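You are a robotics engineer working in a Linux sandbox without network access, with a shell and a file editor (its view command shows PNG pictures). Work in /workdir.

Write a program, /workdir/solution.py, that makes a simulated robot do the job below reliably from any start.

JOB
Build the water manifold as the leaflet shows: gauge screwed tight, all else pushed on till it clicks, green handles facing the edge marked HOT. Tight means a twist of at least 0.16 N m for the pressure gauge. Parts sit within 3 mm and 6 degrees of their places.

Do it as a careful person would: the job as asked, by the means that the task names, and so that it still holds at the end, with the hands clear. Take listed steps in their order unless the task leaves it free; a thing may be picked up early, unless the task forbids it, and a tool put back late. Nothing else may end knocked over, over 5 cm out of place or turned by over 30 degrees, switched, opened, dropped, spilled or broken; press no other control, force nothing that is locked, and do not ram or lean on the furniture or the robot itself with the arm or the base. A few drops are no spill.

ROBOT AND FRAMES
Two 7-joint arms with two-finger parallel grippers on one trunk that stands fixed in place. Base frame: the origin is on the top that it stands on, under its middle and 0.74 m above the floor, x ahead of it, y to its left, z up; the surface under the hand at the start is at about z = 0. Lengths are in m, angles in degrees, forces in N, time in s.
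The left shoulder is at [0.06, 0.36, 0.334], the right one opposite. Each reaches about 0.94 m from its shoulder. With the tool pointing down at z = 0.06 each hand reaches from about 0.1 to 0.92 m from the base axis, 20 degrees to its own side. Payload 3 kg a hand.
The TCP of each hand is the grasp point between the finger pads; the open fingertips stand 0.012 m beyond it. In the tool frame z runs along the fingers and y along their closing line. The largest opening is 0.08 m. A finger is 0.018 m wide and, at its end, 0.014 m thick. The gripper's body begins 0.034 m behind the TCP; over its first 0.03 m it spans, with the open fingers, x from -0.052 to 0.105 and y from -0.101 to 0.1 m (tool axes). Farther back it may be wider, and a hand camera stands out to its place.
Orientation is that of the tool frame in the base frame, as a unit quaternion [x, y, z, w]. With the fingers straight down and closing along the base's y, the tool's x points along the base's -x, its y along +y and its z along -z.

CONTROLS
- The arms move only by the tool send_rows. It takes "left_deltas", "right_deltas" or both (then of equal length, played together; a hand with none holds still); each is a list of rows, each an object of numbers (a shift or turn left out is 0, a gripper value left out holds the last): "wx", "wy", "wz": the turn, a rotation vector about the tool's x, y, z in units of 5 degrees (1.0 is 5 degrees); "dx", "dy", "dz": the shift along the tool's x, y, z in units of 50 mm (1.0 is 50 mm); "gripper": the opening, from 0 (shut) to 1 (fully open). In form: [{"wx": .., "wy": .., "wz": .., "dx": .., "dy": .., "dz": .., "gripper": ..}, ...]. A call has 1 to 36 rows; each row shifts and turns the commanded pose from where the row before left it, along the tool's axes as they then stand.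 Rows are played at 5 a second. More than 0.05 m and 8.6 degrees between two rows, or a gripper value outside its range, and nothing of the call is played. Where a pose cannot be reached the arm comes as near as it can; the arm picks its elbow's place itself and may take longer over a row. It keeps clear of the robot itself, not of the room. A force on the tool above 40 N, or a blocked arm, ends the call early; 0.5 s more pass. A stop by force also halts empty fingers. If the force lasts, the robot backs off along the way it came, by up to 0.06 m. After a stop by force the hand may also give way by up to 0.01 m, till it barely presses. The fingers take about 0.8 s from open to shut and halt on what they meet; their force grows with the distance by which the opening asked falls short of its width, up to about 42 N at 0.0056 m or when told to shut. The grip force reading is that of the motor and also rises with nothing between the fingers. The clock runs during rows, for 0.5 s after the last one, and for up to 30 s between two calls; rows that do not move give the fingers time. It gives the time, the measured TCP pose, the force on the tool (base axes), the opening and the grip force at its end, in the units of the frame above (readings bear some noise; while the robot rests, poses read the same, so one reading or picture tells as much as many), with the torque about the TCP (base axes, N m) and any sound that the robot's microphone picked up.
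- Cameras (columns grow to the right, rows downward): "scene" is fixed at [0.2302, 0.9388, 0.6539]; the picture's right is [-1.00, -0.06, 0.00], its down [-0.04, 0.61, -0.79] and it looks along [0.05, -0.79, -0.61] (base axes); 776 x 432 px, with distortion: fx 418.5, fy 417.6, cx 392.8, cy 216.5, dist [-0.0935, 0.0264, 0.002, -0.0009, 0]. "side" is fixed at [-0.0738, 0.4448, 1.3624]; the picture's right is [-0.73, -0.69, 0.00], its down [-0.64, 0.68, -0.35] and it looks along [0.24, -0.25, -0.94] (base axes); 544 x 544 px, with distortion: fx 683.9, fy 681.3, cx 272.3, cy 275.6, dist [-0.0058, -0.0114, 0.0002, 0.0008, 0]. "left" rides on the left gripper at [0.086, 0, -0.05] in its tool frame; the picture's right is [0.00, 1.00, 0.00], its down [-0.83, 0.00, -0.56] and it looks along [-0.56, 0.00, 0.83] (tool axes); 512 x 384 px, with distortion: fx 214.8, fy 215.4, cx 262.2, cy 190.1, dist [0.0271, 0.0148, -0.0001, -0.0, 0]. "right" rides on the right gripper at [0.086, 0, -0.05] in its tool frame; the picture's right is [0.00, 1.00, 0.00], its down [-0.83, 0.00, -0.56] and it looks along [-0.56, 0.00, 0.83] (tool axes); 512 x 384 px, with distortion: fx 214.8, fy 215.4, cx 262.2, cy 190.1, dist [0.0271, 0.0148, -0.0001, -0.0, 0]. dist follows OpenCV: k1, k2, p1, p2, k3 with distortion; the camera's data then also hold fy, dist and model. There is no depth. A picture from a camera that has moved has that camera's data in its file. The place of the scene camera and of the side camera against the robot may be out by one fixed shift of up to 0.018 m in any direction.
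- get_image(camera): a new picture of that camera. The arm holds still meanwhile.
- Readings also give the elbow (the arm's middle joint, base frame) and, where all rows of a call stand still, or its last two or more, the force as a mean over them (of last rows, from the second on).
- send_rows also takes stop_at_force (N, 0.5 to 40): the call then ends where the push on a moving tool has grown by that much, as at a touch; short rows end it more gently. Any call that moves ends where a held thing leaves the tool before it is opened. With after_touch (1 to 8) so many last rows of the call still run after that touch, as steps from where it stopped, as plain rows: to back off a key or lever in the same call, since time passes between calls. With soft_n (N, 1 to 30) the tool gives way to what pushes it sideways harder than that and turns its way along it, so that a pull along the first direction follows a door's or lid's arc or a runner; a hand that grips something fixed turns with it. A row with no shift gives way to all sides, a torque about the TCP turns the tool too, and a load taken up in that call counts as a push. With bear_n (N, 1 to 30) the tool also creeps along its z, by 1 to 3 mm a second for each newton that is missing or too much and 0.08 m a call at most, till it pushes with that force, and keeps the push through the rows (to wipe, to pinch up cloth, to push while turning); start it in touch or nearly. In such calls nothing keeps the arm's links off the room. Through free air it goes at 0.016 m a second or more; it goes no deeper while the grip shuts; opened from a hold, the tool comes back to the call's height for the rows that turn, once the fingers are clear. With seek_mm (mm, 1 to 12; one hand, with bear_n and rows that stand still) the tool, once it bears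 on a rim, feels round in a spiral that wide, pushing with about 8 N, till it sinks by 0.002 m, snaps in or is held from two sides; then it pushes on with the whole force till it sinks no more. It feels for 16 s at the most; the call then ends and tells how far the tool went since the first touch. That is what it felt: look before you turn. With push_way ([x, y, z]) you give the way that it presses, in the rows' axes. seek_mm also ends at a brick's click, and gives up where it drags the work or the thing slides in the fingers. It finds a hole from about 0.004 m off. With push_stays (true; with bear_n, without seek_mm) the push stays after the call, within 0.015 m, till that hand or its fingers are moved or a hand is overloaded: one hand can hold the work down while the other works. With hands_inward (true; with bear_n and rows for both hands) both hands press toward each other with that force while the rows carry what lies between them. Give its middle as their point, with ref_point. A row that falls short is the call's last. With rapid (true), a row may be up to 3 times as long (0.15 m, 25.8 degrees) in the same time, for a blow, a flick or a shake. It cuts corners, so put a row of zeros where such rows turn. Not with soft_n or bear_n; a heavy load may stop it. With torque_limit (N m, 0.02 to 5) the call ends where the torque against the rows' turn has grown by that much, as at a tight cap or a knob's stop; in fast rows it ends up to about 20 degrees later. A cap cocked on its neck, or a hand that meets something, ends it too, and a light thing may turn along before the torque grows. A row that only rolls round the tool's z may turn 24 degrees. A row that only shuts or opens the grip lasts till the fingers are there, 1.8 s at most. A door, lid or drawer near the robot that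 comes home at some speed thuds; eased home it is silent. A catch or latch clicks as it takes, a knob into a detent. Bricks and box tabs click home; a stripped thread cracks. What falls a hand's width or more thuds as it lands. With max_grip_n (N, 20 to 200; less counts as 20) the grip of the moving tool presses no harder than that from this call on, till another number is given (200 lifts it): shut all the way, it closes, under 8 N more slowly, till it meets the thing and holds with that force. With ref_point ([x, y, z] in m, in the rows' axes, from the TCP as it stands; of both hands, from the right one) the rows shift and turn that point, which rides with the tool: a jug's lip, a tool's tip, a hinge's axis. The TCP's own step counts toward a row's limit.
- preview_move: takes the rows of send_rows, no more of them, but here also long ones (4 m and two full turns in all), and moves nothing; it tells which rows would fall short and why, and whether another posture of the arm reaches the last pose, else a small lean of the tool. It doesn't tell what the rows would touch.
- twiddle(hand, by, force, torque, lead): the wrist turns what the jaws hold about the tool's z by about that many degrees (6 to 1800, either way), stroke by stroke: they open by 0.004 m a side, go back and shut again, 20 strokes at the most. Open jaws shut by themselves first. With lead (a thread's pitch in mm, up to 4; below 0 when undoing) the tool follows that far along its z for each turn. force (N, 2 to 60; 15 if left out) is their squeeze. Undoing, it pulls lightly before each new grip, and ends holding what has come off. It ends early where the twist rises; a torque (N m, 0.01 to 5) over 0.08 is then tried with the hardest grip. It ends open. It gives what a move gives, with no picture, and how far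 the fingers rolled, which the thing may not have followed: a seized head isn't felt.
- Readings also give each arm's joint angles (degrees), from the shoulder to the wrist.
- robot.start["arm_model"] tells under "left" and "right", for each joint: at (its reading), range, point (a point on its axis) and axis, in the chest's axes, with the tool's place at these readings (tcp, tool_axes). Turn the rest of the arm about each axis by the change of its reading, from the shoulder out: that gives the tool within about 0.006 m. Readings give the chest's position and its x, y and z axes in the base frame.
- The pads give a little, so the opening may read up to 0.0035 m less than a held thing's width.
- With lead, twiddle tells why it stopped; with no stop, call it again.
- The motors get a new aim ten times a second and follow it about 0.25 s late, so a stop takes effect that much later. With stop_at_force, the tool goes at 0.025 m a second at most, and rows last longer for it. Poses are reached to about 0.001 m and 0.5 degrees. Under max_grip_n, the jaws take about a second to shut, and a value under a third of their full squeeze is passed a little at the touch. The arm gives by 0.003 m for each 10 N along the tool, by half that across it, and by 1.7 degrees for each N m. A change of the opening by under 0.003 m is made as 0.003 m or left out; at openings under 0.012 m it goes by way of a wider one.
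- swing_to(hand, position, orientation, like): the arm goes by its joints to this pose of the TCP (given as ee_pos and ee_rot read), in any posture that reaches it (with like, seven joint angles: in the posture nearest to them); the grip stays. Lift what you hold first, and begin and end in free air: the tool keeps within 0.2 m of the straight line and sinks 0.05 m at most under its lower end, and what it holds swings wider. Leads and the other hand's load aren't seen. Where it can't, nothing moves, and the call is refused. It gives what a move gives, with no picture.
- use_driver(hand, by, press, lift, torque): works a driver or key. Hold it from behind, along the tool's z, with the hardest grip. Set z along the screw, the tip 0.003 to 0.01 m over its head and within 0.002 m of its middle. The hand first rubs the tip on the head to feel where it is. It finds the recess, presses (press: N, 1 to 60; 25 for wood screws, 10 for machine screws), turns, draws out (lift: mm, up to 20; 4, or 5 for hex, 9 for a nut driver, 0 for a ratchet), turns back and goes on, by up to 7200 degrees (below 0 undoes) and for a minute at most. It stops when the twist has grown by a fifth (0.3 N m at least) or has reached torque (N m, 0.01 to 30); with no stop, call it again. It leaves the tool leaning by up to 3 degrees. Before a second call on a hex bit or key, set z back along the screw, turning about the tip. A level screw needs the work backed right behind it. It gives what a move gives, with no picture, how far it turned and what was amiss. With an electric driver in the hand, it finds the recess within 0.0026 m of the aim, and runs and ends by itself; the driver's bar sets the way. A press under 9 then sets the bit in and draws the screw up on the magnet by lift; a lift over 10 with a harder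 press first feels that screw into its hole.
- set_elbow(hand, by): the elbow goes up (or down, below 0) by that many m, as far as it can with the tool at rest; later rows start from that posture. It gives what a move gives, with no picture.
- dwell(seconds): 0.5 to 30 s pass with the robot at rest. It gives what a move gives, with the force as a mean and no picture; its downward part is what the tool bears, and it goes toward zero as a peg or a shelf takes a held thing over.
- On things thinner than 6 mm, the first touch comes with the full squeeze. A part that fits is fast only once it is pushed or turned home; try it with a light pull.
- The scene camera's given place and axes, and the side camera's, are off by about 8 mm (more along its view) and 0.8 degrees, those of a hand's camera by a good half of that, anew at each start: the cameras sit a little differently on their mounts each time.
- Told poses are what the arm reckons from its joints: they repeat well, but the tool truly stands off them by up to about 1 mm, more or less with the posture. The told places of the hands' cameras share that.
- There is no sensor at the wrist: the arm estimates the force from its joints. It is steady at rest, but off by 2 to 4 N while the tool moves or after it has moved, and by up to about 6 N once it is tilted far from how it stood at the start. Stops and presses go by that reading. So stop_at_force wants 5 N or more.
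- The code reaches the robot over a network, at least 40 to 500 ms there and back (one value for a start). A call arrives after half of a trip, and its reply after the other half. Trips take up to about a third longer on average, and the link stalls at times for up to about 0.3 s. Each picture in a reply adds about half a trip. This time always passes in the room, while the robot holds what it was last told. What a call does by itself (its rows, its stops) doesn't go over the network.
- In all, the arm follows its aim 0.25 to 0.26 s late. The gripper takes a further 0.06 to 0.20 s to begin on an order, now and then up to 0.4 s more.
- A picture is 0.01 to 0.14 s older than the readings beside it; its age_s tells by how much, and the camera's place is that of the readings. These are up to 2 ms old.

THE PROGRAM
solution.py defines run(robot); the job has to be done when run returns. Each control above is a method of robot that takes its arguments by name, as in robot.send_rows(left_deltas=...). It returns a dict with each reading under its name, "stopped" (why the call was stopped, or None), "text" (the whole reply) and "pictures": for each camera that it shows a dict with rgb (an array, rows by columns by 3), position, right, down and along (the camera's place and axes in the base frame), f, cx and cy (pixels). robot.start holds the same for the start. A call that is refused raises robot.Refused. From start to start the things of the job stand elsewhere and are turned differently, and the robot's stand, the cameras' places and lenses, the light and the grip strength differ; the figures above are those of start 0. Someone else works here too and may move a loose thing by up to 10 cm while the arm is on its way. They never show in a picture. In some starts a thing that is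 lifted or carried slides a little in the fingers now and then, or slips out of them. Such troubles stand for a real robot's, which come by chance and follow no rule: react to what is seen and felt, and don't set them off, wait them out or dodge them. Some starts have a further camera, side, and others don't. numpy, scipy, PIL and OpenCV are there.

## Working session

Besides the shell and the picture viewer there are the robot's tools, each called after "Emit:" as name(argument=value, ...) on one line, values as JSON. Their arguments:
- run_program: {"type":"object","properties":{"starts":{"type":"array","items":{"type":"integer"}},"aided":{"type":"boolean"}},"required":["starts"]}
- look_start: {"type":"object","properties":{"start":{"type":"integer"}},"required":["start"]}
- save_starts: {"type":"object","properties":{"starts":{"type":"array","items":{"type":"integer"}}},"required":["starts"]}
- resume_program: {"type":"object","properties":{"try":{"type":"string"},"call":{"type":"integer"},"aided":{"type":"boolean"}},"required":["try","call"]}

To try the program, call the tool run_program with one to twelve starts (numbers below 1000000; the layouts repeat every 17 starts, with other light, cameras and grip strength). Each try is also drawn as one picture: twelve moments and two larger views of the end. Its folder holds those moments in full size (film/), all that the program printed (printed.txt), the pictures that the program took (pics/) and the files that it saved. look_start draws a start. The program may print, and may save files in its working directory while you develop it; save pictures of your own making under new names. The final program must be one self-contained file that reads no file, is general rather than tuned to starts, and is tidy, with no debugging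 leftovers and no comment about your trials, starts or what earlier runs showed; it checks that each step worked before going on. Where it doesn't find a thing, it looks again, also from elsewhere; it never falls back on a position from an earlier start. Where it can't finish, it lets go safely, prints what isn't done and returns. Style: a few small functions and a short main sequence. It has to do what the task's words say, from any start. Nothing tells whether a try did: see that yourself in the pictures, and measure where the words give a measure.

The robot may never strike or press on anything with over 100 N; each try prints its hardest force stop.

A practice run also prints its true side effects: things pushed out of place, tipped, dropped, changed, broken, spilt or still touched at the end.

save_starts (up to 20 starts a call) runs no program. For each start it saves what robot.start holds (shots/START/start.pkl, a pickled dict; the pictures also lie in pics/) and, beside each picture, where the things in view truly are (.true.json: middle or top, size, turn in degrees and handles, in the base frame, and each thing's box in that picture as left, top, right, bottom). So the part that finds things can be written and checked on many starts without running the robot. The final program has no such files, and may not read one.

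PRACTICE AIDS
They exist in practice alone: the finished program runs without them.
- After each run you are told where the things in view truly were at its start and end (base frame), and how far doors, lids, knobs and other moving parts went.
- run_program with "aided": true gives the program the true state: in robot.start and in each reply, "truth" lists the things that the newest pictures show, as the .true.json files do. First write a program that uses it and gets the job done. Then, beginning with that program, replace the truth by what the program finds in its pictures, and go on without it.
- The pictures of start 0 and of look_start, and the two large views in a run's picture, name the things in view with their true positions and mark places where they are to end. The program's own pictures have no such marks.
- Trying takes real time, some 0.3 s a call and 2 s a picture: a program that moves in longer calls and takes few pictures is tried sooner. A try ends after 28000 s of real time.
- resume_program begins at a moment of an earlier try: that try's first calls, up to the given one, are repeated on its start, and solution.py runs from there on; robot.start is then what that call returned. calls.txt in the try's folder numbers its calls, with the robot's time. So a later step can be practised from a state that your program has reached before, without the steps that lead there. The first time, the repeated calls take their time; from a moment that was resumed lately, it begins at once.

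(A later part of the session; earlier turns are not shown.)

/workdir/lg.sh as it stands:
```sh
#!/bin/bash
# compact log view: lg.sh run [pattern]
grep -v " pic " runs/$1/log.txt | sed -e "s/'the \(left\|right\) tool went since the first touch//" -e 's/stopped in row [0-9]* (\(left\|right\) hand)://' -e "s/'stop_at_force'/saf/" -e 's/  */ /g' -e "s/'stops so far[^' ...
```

Emit:
run_program(starts=[95,96,97,99], aided=true)

```text
start 95: the program ran to its end; ended at 1417 s after 858 calls; force stops 0; side effects: none; picture: runs/034_start95/film.png
truly, at the start (base frame, m): copper hammer arrestor middle [0.235, -0.195, 0.053], turned -98.0 degrees; green-handled valve middle [0.144, 0.079, 0.03], turned -97.0 degrees; red pipe stub middle [0.23, 0.58, 0.05], turned -90.0 degrees; brass end stop middle [0.16, 0.44, 0.015], turned -115.0 degrees; green-handled valve middle [0.198, -0.117, 0.03], turned -119.0 degrees; red pipe stub middle [0.285, 0.53, 0.05], turned -90.0 degrees; green-handled valve middle [0.425, -0.09, 0.03], turned -112.0 degrees; red pipe stub middle [0.34, 0.58, 0.05], turned -90.0 degrees; brass end stop middle [0.277, 0.476, 0.015], turned -85.0 degrees; copper hammer arrestor middle [0.3, -0.195, 0.053], turned -98.0 degrees; green-handled valve middle [0.263, -0.103, 0.03], turned -126.0 degrees; blue pipe stub middle [0.23, 0.53, 0.05], turned -90.0 degrees; green-handled valve middle [0.349, -0.063, 0.03], turned -103.0 degrees; blue pipe stub middle [0.285, 0.58, 0.05], turned -90.0 degrees; green-handled valve middle [0.346, -0.127, 0.03], turned -72.0 degrees; blue pipe stub middle [0.34, 0.53, 0.05], turned -90.0 degrees
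truly, at the end (base frame, m): copper hammer arrestor middle [0.363, 0.335, 0.113], turned -98.0 degrees; green-handled valve middle [0.357, 0.161, 0.09], turned -92.0 degrees; red pipe stub middle [0.268, 0.103, 0.15], turned -134.0 degrees; brass end stop middle [0.267, 0.219, 0.075], turned -11.0 degrees; green-handled valve middle [0.261, 0.161, 0.09], turned -94.0 degrees; red pipe stub middle [0.267, 0.161, 0.15], turned -120.0 degrees; green-handled valve middle [0.357, 0.277, 0.09], turned -91.0 degrees; red pipe stub middle [0.267, 0.276, 0.15], turned -130.0 degrees; brass end stop middle [0.267, 0.045, 0.075], turned 170.0 degrees; copper hammer arrestor middle [0.267, 0.335, 0.113], turned 28.0 degrees; green-handled valve middle [0.261, 0.103, 0.09], turned -89.0 degrees; blue pipe stub middle [0.364, 0.161, 0.15], turned -135.0 degrees; green-handled valve middle [0.358, 0.219, 0.09], turned -91.0 degrees; blue pipe stub middle [0.364, 0.219, 0.15], turned -151.0 degrees; green-handled valve middle [0.261, 0.277, 0.09], turned -90.0 degrees; blue pipe stub middle [0.363, 0.277, 0.15], turned -151.0 degrees
Setback: the arrestor slipped out of the left hand
Setback: the arrestor on hot port 1 does not go on
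Setback: the arrestor slipped out of the left hand
Not done: nothing

start 96: the program ran to its end; ended at 1695 s after 800 calls; force stops 0; side effects: none; picture: runs/034_start96/film.png
truly, at the start (base frame, m): copper hammer arrestor middle [0.235, -0.195, 0.053], turned -98.0 degrees; green-handled valve middle [0.092, 0.02, 0.03], turned -95.0 degrees; red pipe stub middle [0.23, 0.58, 0.05], turned -90.0 degrees; brass end stop middle [0.193, 0.449, 0.015], turned -86.0 degrees; green-handled valve middle [0.187, -0.053, 0.03], turned -96.0 degrees; red pipe stub middle [0.285, 0.53, 0.05], turned -90.0 degrees; green-handled valve middle [0.286, -0.044, 0.03], turned -88.0 degrees; red pipe stub middle [0.34, 0.58, 0.05], turned -90.0 degrees; brass end stop middle [0.422, 0.427, 0.015], turned -97.0 degrees; copper hammer arrestor middle [0.3, -0.195, 0.053], turned -98.0 degrees; green-handled valve middle [0.242, -0.108, 0.03], turned -116.0 degrees; blue pipe stub middle [0.23, 0.53, 0.05], turned -90.0 degrees; green-handled valve middle [0.411, -0.066, 0.03], turned -56.0 degrees; blue pipe stub middle [0.285, 0.58, 0.05], turned -90.0 degrees; green-handled valve middle [0.316, -0.115, 0.03], turned -73.0 degrees; blue pipe stub middle [0.34, 0.53, 0.05], turned -90.0 degrees
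truly, at the end (base frame, m): copper hammer arrestor middle [0.267, 0.335, 0.113], turned -113.0 degrees; green-handled valve middle [0.261, 0.161, 0.09], turned -90.0 degrees; red pipe stub middle [0.268, 0.103, 0.15], turned -135.0 degrees; brass end stop middle [0.267, 0.219, 0.075], turned -179.0 degrees; green-handled valve middle [0.358, 0.277, 0.091], turned -90.0 degrees; red pipe stub middle [0.268, 0.16, 0.15], turned -120.0 degrees; green-handled valve middle [0.261, 0.277, 0.09], turned -89.0 degrees; red pipe stub middle [0.268, 0.276, 0.15], turned -110.0 degrees; brass end stop middle [0.363, 0.103, 0.075], turned -79.0 degrees; copper hammer arrestor middle [0.363, 0.335, 0.113], turned -98.0 degrees; green-handled valve middle [0.261, 0.103, 0.09], turned -91.0 degrees; blue pipe stub middle [0.364, 0.161, 0.15], turned -135.0 degrees; green-handled valve middle [0.358, 0.219, 0.09], turned -91.0 degrees; blue pipe stub middle [0.364, 0.218, 0.15], turned -151.0 degrees; green-handled valve middle [0.358, 0.161, 0.09], turned -89.0 degrees; blue pipe stub middle [0.364, 0.276, 0.151], turned -151.0 degrees
Setback: the gauge slipped out of the left hand
Setback: the end stop slipped out of the right hand
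Setback: the end stop slipped out of the left hand
Not done: nothing

start 97: the program ran to its end; ended at 1237 s after 665 calls; force stops 0; side effects: none; picture: runs/034_start97/film.png
truly, at the start (base frame, m): copper hammer arrestor middle [0.235, -0.195, 0.053], turned -98.0 degrees; green-handled valve middle [0.126, -0.051, 0.03], turned -126.0 degrees; red pipe stub middle [0.23, 0.58, 0.05], turned -90.0 degrees; brass end stop middle [0.211, 0.472, 0.015], turned -86.0 degrees; green-handled valve middle [0.2, -0.096, 0.03], turned -104.0 degrees; red pipe stub middle [0.285, 0.53, 0.05], turned -90.0 degrees; green-handled valve middle [0.263, -0.067, 0.03], turned -96.0 degrees; red pipe stub middle [0.34, 0.58, 0.05], turned -90.0 degrees; brass end stop middle [0.281, 0.437, 0.015], turned -62.0 degrees; copper hammer arrestor middle [0.3, -0.195, 0.053], turned -98.0 degrees; green-handled valve middle [0.263, -0.123, 0.03], turned -119.0 degrees; blue pipe stub middle [0.23, 0.53, 0.05], turned -90.0 degrees; green-handled valve middle [0.455, -0.075, 0.03], turned -122.0 degrees; blue pipe stub middle [0.285, 0.58, 0.05], turned -90.0 degrees; green-handled valve middle [0.351, -0.092, 0.03], turned -83.0 degrees; blue pipe stub middle [0.34, 0.53, 0.05], turned -90.0 degrees
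truly, at the end (base frame, m): copper hammer arrestor middle [0.267, 0.335, 0.113], turned -113.0 degrees; green-handled valve middle [0.357, 0.219, 0.09], turned -89.0 degrees; red pipe stub middle [0.268, 0.103, 0.15], turned -135.0 degrees; brass end stop middle [0.267, 0.219, 0.075], turned -84.0 degrees; green-handled valve middle [0.261, 0.103, 0.09], turned -89.0 degrees; red pipe stub middle [0.268, 0.161, 0.15], turned -120.0 degrees; green-handled valve middle [0.261, 0.277, 0.09], turned -91.0 degrees; red pipe stub middle [0.268, 0.277, 0.15], turned -110.0 degrees; brass end stop middle [0.267, 0.045, 0.075], turned 163.0 degrees; copper hammer arrestor middle [0.363, 0.335, 0.113], turned -98.0 degrees; green-handled valve middle [0.261, 0.161, 0.09], turned -88.0 degrees; blue pipe stub middle [0.363, 0.161, 0.15], turned -135.0 degrees; green-handled valve middle [0.357, 0.161, 0.09], turned -92.0 degrees; blue pipe stub middle [0.363, 0.219, 0.15], turned -150.0 degrees; green-handled valve middle [0.357, 0.277, 0.09], turned -88.0 degrees; blue pipe stub middle [0.364, 0.277, 0.15], turned -151.0 degrees
Not done: nothing

start 99: the program ran to its end; ended at 1096 s after 667 calls; force stops 0; side effects: none; picture: runs/034_start99/film.png
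truly, at the start (base frame, m): copper hammer arrestor middle [0.235, -0.195, 0.053], turned -98.0 degrees; green-handled valve middle [0.126, -0.035, 0.03], turned -72.0 degrees; red pipe stub middle [0.23, 0.58, 0.05], turned -90.0 degrees; brass end stop middle [0.146, 0.455, 0.015], turned -58.0 degrees; green-handled valve middle [0.191, -0.073, 0.03], turned -99.0 degrees; red pipe stub middle [0.285, 0.53, 0.05], turned -90.0 degrees; green-handled valve middle [0.291, -0.062, 0.03], turned -83.0 degrees; red pipe stub middle [0.34, 0.58, 0.05], turned -90.0 degrees; brass end stop middle [0.265, 0.451, 0.015], turned -77.0 degrees; copper hammer arrestor middle [0.3, -0.195, 0.053], turned -98.0 degrees; green-handled valve middle [0.282, -0.125, 0.03], turned -105.0 degrees; blue pipe stub middle [0.23, 0.53, 0.05], turned -90.0 degrees; green-handled valve middle [0.429, -0.086, 0.03], turned -122.0 degrees; blue pipe stub middle [0.285, 0.58, 0.05], turned -90.0 degrees; green-handled valve middle [0.45, -0.028, 0.03], turned -63.0 degrees; blue pipe stub middle [0.34, 0.53, 0.05], turned -90.0 degrees
truly, at the end (base frame, m): copper hammer arrestor middle [0.267, 0.335, 0.113], turned -113.0 degrees; green-handled valve middle [0.261, 0.277, 0.09], turned -92.0 degrees; red pipe stub middle [0.268, 0.102, 0.15], turned -135.0 degrees; brass end stop middle [0.267, 0.219, 0.075], turned 45.0 degrees; green-handled valve middle [0.358, 0.219, 0.09], turned -91.0 degrees; red pipe stub middle [0.268, 0.161, 0.15], turned -120.0 degrees; green-handled valve middle [0.261, 0.161, 0.09], turned -92.0 degrees; red pipe stub middle [0.267, 0.277, 0.15], turned -120.0 degrees; brass end stop middle [0.267, 0.045, 0.075], turned 165.0 degrees; copper hammer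 arrestor middle [0.363, 0.335, 0.113], turned -99.0 degrees; green-handled valve middle [0.261, 0.103, 0.09], turned -88.0 degrees; blue pipe stub middle [0.364, 0.161, 0.15], turned -136.0 degrees; green-handled valve middle [0.357, 0.161, 0.09], turned -91.0 degrees; blue pipe stub middle [0.364, 0.219, 0.15], turned -150.0 degrees; green-handled valve middle [0.358, 0.277, 0.09], turned -91.0 degrees; blue pipe stub middle [0.364, 0.277, 0.15], turned -160.0 degrees
Not done: nothing
```

```bash
cd /workdir && ls && wc -l src/*.py && cat mk.sh && ./lg.sh 034_start96 'twid|TROUBLE|SLID' | tail -30
```

```text
ba.py
bf.py
cal.pkl
cal5.pkl
dev.py
dr.py
dry.py
dump.py
e1.py
e10.py
e11.py
e12.py
e2.py
e3.py
e4.py
e5.py
e6.py
e7.py
e8.py
e9.py
ed.py
ev.py
fake.py
geo.py
hv.py
ih.py
ih10.py
ih2.py
ih3.py
ih4.py
ih5.py
ih6.py
ih7.py
ih8.py
ih9.py
inhand.pkl
inhand5.pkl
kin.py
kin2.py
kinpart.py
leaf.pkl
lg.sh
log.txt
maps2d.pkl
mk.sh
mont.py
o1.txt
o2.txt
ov.py
p1.py
p1.txt
p2.py
p2.txt
p3.py
p4.py
p5.py
p5lib.py
p6.py
p7.py
p8.py
pics
plib.py
runs
short.py
shots
slides.py
solution.py
src
src_v1
src_v2
src_v3
src_v4
src_v5
src_v6
src_v7
src_v8
start0
sticks.pkl
sv.py
t.py
t1.txt
t10.py
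t11.py
t12.py
t13.py
t14.py
t15.py
t16.py
t17.py
t18.py
t19.py
t2.py
t2.txt
t20.py
t21.py
t22.py
t23.py
t24.py
t25.py
t26.py
t27.py
t28.py
t3.py
t4.py
t5.py
t6.py
t7.py
t8.py
t9.py
tplan.py
tt.py
v
x1.py
x2.py
x3.py
x4.py
x5.py
   23 src/00_head.py
  105 src/10_kin.py
  111 src/20_body.py
  262 src/30_sight.py
  282 src/35_parts.py
  214 src/40_arm.py
  220 src/50_bench.py
  233 src/60_plan.py
  253 src/70_work.py
   83 src/80_main.py
   55 src/90_log.py
 1841 total
#!/bin/bash
# usage: mk.sh file...   (concatenate into solution.py)
cat "$@" > /workdir/solution.py
## TROUBLE the gauge slipped out of the left hand 
107 twid l {'by': 720, 'lead': 1.4, 'torque': 0.28} t317 [362.6 45.8 109.3] F [ 1.1 0.2 -0.1] w 0.0739 0.1 ['fingers rolled: 720.0', 'strokes: 5']
108 twid l {'by': 1080, 'lead': 1.4, 'torque': 0.28} t381 [363.7 45.8 107.1] F [0.2 0.7 0.6] w 0.0741 0.1 ['fingers rolled: 700.0', 'strokes: 6', 'stopped: the twist at the wrist rose to the torque as
## load end stop SLID TRUE [ 2. 2.1 -18.6] tilt 1
## TROUBLE the end stop slipped out of the right hand 
## TROUBLE the end stop slipped out of the left hand 
## load valve SLID TRUE [-1.2 0.4 -0.1] 1 tilt 0
## load valve SLID TRUE [-1.4 -0. -0.7] 1 tilt 0
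## load valve SLID TRUE [ 3.2 -1.6 -24.8] 10 tilt 3
## load valve SLID TRUE [ -1.5 0.3 -15.4] 6 tilt 1
```

```bash
cd /workdir && cat src/00_head.py src/10_kin.py src/20_body.py
```

```text
"""Builds the water manifold of the leaflet with two arms and their hand cameras."""
import copy
import itertools
from contextlib import suppress
from dataclasses import dataclass
from functools import partial

import cv2
import numpy as np
from numpy.linalg import inv as inverse, norm
from scipy import ndimage
from scipy.optimize import least_squares
from scipy.spatial.transform import Rotation as Rot


class Trouble(Exception):
    """A step did not work; it may be tried again."""


class NoWay(Trouble):
    """An arm cannot get to a posture."""


# ---------------------------------------------------------------- kinematics

UP, FLAT = np.array([0.0, 0.0, 1.0]), np.array([1.0, 1.0, 0.0])
SIX_WAYS = np.vstack([np.eye(3), -np.eye(3)])
HANDS = ("right", "left")
MIRROR = {"left": -1, "right": 1}
FOOT = {"left": np.array([0.06, 0.36, 0.0]), "right": np.array([0.06, -0.36, 0.0])}
JOINT_RANGE = np.array([[-164, 164], [-99, 99], [-164, 164], [6, 174], [-164, 164], [-33, 179], [-209, 119]])
LINKS = [(0, .334, 0), (0, 0, -90), (0, .316, 90), (.0825, 0, 90), (-.0825, .384, -90), (0, 0, 90), (.088, 0, 90)]
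TOOL_LENGTH = 0.207


def unit(v):
    return v / norm(v, axis=-1, keepdims=True)


def dot(a, b):
    return (a * b).sum(-1, keepdims=True)


def turn(axis, degrees):
    return cv2.Rodrigues(unit(np.asarray(axis, float)) * np.radians(degrees))[0]


def angle_between(a, b):
    return np.degrees(np.arccos(np.clip(unit(a) @ unit(b), -1, 1)))


def pose(position, axes):
    frame = np.eye(4)
    frame[:3, :3], frame[:3, 3] = axes, position
    return frame


def level(point, yaw=0.0):
    return pose(point, turn(UP, yaw))


def placed(frame, points):
    return np.asarray(points) @ frame[:3, :3].T + frame[:3, 3]


def heading(way):
    return np.degrees(np.arctan2(way[1], way[0]))


def shifted(frame, by):
    return pose(frame[:3, 3] + by, frame[:3, :3])


def attitude(yaw, lean=0.0, roll=0.0):
    """Tool axes: fingers down, camera toward -x; then leant (camera side up), rolled and yawed."""
    return turn(UP, yaw) @ turn([0, 1, 0], lean) @ turn([1, 0, 0], roll) @ np.diag([-1.0, 1.0, -1.0])


def link_frames(hand, joints):
    """Frames (n, 8, 4, 4) of the seven links and the tool for n rows of joint readings."""
    side = MIRROR[hand]
    q = np.radians(np.atleast_2d(joints) * [side, 1, side, -1, side, -1, side] + [0, 0, 0, 0, 0, 180, 0])
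    frame = np.tile(np.eye(4), (len(q), 1, 1))
    frame[:, :3, 3] = FOOT[hand]
    frames = []
    for (a, d, twist), c, s in zip(LINKS, np.cos(q.T), np.sin(q.T)):
        fixed, joint = np.eye(4), np.tile(np.eye(4), (len(q), 1, 1))
        fixed[:3, :3], fixed[0, 3] = turn([1, 0, 0], twist), a
        joint[:, 0, 0], joint[:, 0, 1], joint[:, 1, 0], joint[:, 1, 1], joint[:, 2, 3] = c, -s, s, c, d
        frame = frame @ fixed @ joint
        frames.append(frame)
    tool = np.diag([-1.0, -1.0, 1.0, 1.0])
    tool[2, 3] = TOOL_LENGTH
    return np.stack(frames + [frame @ tool], 1)


def postures(hand, position, axes):
    """Joint readings that give a tool pose: one row per last-joint angle and branch, NaN where none."""
    side = MIRROR[hand]
    last = np.arange(JOINT_RANGE[6, 0] + 4, JOINT_RANGE[6, 1] - 3, 4)
    wrist_branch = np.repeat([1, 1, -1, -1], len(last))[:, None]
    shoulder_branch = np.repeat([1, -1, 1, -1], len(last))[:, None]
    q7 = np.radians(side * np.tile(last, 4))[:, None]
    x6, y6 = -np.cos(q7) * axes[:, 0] + np.sin(q7) * axes[:, 1], -axes[:, 2]
    back = FOOT[hand] + 0.334 * UP - (position + TOOL_LENGTH * y6 - 0.088 * x6)
    upper, lower = np.hypot(.316, .0825), np.hypot(.384, .0825)
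    with np.errstate(invalid="ignore", divide="ignore"):
        q4 = np.arccos((upper ** 2 + lower ** 2 - dot(back, back)) / (2 * upper * lower))
        q4 += np.arctan2(.316, .0825) + np.arctan2(.384, .0825) - 2 * np.pi
        across = .0825 - .0825 * np.cos(q4) - .316 * np.sin(q4)
        along = -.384 + .0825 * np.sin(q4) - .316 * np.cos(q4)
        a, b = dot(back, x6), dot(back, y6)
        q6 = np.arctan2(a, b) + wrist_branch * np.arccos(along / np.hypot(a, b))
        y4, x5 = np.sin(q6) * x6 + np.cos(q6) * y6, np.cos(q6) * x6 - np.sin(q6) * y6
        x4 = (back - along * y4) / across
        q5 = np.arctan2(-dot(x5, np.cross(x4, y4)), dot(x5, x4))
        x3, z3 = np.cos(q4) * x4 - np.sin(q4) * y4, np.sin(q4) * x4 + np.cos(q4) * y4
        q2 = shoulder_branch * np.arccos(np.clip(z3[:, 2:], -1, 1))
        q1 = np.arctan2(shoulder_branch * z3[:, 1:2], shoulder_branch * z3[:, :1])
        z2 = np.c_[-np.sin(q1), np.cos(q1), 0 * q1]
        q3 = np.arctan2(dot(x3, z2), dot(x3, np.cross(z2, z3)))
        q6 = (q6 + 1) % (2 * np.pi) - 1
    return np.degrees(np.c_[side * q1, q2, side * q3, -q4, side * q5, np.pi - q6, side * q7])


def joint_margin(joints):
    """Degrees left till a joint's limit; -99 where there is no posture."""
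    return np.nan_to_num(np.minimum(joints - JOINT_RANGE[:, 0], JOINT_RANGE[:, 1] - joints).min(-1), nan=-99)
# ---------------------------------------------------------------- clearance

# The robot as balls (x, y, z, radius): its foot, and per link in that link's frame.
FOOT_BALLS = np.array([(0, 0, 0, .072), (0, 0, .035, .068), (0, 0, .07, .064), (0, 0, .1, .06), (0, 0, .13, .057),
                       (-.07, .03, .02, .07), (-.07, -.03, .02, .07)])
LINK_BALLS = np.array([
    (0, 0, 0, -.17, .057), (0, 0, -.015, -.12, .06), (0, 0, -.045, -.07, .06), (0, 0, -.072, 0, .058),
    (0, 0, -.03, 0, .06), (1, 0, 0, .03, .06), (1, 0, 0, .072, .058), (1, 0, -.07, .045, .06),
    (1, 0, -.12, .015, .06), (1, 0, -.17, 0, .057), (2, 0, 0, -.1, .057), (2, .02, .015, -.06, .06),
    (2, .05, .035, -.03, .058), (2, .0825, .055, 0, .057), (3, 0, 0, 0, .057), (3, 0, 0, .055, .057),
    (3, -.04, .035, .035, .058), (3, -.065, .06, .015, .058), (3, -.0825, .095, 0, .057), (4, 0, 0, -.23, .057),
    (4, 0, .035, -.18, .05), (4, 0, .06, -.13, .045), (4, 0, .07, -.09, .045), (4, 0, .075, -.045, .047),
    (4, 0, .08, 0, .05), (4, 0, .035, 0, .052), (5, 0, 0, .02, .05), (5, .045, .005, .005, .048),
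    (5, .088, -.01, 0, .046), (5, .088, .038, 0, .046)])
PALM_BALLS = np.array(
    [(x, y, -.044, .01) for x in (-.01, .01) for y in np.linspace(-.092, .092, 17)]
    + [(0, y, z, radius - (radius - .025) * abs(y) / .078) for y in np.linspace(-.078, .078, 9)
       for z, radius in ((-.066, .026), (-.084, .03), (-.1, .033))]
    + [(-.042, y, z, .01) for y in (-.01, .01) for z in (-.044, -.058, -.072)]
    + [(.088, 0, -.06, .02), (.065, 0, -.078, .012), (.045, 0, -.092, .012)]
    + [(x * (.034 - abs(y) / 9), y, -.114, .011) for x in (-1, 1) for y in np.linspace(-.054, .054, 7)]
    + [(0, 0, -.132, .045), (0, 0, -.165, .045), (0, .06, -.122, .03), (0, -.06, -.122, .03)])
FINGER_BALLS = np.array([(-.003, .007, .005, .007), (.003, .007, .005, .007), (0, .009, -.006, .009),
                         (0, .013, -.017, .011), (0, .017, -.028, .011)])


def hand_balls(opening):
    finger = FINGER_BALLS + [0, opening / 2, 0, 0]
    return np.vstack([PALM_BALLS, finger, finger * [1, -1, 1, 1]])


def carried(balls, frames):
    """Balls (m, 4) moved by frames (n, 4, 4) or (n, m, 4, 4)."""
    frames = frames if frames.ndim == 4 else frames[:, None]
    centres = np.einsum("...ij,...j->...i", frames[..., :3, :3], balls[:, :3]) + frames[..., :3, 3]
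    return np.concatenate([centres, np.broadcast_to(balls[:, 3:], centres.shape[:2] + (1,))], -1)


def arm_balls(hand, joints, tool_balls):
    """The right arm's balls in each posture; the left arm is its mirror image."""
    frames = link_frames("right", joints)
    links = carried(LINK_BALLS[:, 1:], frames[:, LINK_BALLS[:, 0].astype(int)]) * [1, MIRROR[hand], 1, 1]
    return np.concatenate([links, carried(tool_balls, link_frames(hand, joints)[:, 7])], 1)


def ball_gap(a, b):
    """Smallest gap between the balls a (n, m, 4) and b (k, 4) or (n, k, 4), for each n."""
    b = np.broadcast_to(b, (len(a),) + b.shape[-2:])
    p, q = a[..., :3], b[..., :3]
    square = dot(p, p) + dot(q, q).swapaxes(1, 2) - 2 * p @ q.swapaxes(1, 2)
    return (np.sqrt(np.maximum(square, 0)) - a[..., 3:] - b[:, None, :, 3]).min((1, 2))


def solid_gap(outside, radii):
    """Smallest gap from balls to a solid, given how far their centres lie outside it along each of its axes."""
    outside = np.ascontiguousarray(np.moveaxis(outside, -1, 0))
    return (norm(np.maximum(outside, 0), axis=0) + np.minimum(outside.max(0), 0) - radii).min(-1)


@dataclass(eq=False)
class Box:
    centre: np.ndarray
    axes: np.ndarray
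    half: tuple

    def gap(self, balls):
        return solid_gap(np.abs((balls[..., :3] - self.centre) @ self.axes) - self.half, balls[..., 3])

    def corners(self):
        return self.centre + (np.array(list(itertools.product((-1, 1), repeat=3))) * self.half) @ self.axes.T


@dataclass(eq=False)
class Rod:
    foot: np.ndarray
    axis: np.ndarray
    radius: float
    length: float

    def gap(self, balls):
        offset = balls[..., :3] - self.foot
        along = offset @ self.axis
        out = np.sqrt(np.maximum((offset ** 2).sum(-1) - along ** 2, 0)) - self.radius
        return solid_gap(np.stack([out, np.abs(along - self.length / 2) - self.length / 2], -1), balls[..., 3])

    def corners(self):
        out = self.radius * unit(np.cross(self.axis, np.roll(self.axis, 1) * [1, -1, 1]))
        return np.array([self.foot + end * self.axis + turn(self.axis, spin) @ out
                         for end in (0, self.length) for spin in range(0, 360, 45)])


TABLE = Box(-UP, np.eye(3), (3, 3, 1))
TRUNK = [Box(np.array([0.0, 0.0, 0.055]), np.eye(3), (0.074, 0.026, 0.055)),
         Rod(np.array([-0.005, 0.0, 0.0]), UP, 0.05, 0.08),
         Rod(np.array([0.007, 0.0, 0.11]), unit(np.array([-0.233, 0.0, 1.0])), 0.03, 1.0)]
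PEDESTALS = [Rod(FOOT[hand], UP, 0.07, 0.13) for hand in HANDS]
WORKSPACE_SIDES = [Box(np.array([0.0, y, 0.0]), np.eye(3), (3, 1, 3)) for y in (-1.62, 1.9)]
FEET = np.vstack([FOOT_BALLS + np.r_[FOOT[hand], 0] for hand in HANDS])
FOOT_ROOM, ARM_ROOM, SELF_ROOM = 0.043, 0.055, 0.025  # what the robot keeps free round itself


def room_gap(balls, solids):
    return np.min([solid.gap(balls) for solid in solids], 0)


def room_over(points, solids, heights=(0.01,)):
    """How far the solids are from each of the points, at these heights above it."""
    spots = points[..., None, :] + np.outer(heights, UP)
    return room_gap(np.concatenate([spots, np.zeros_like(spots[..., :1])], -1), solids)
```

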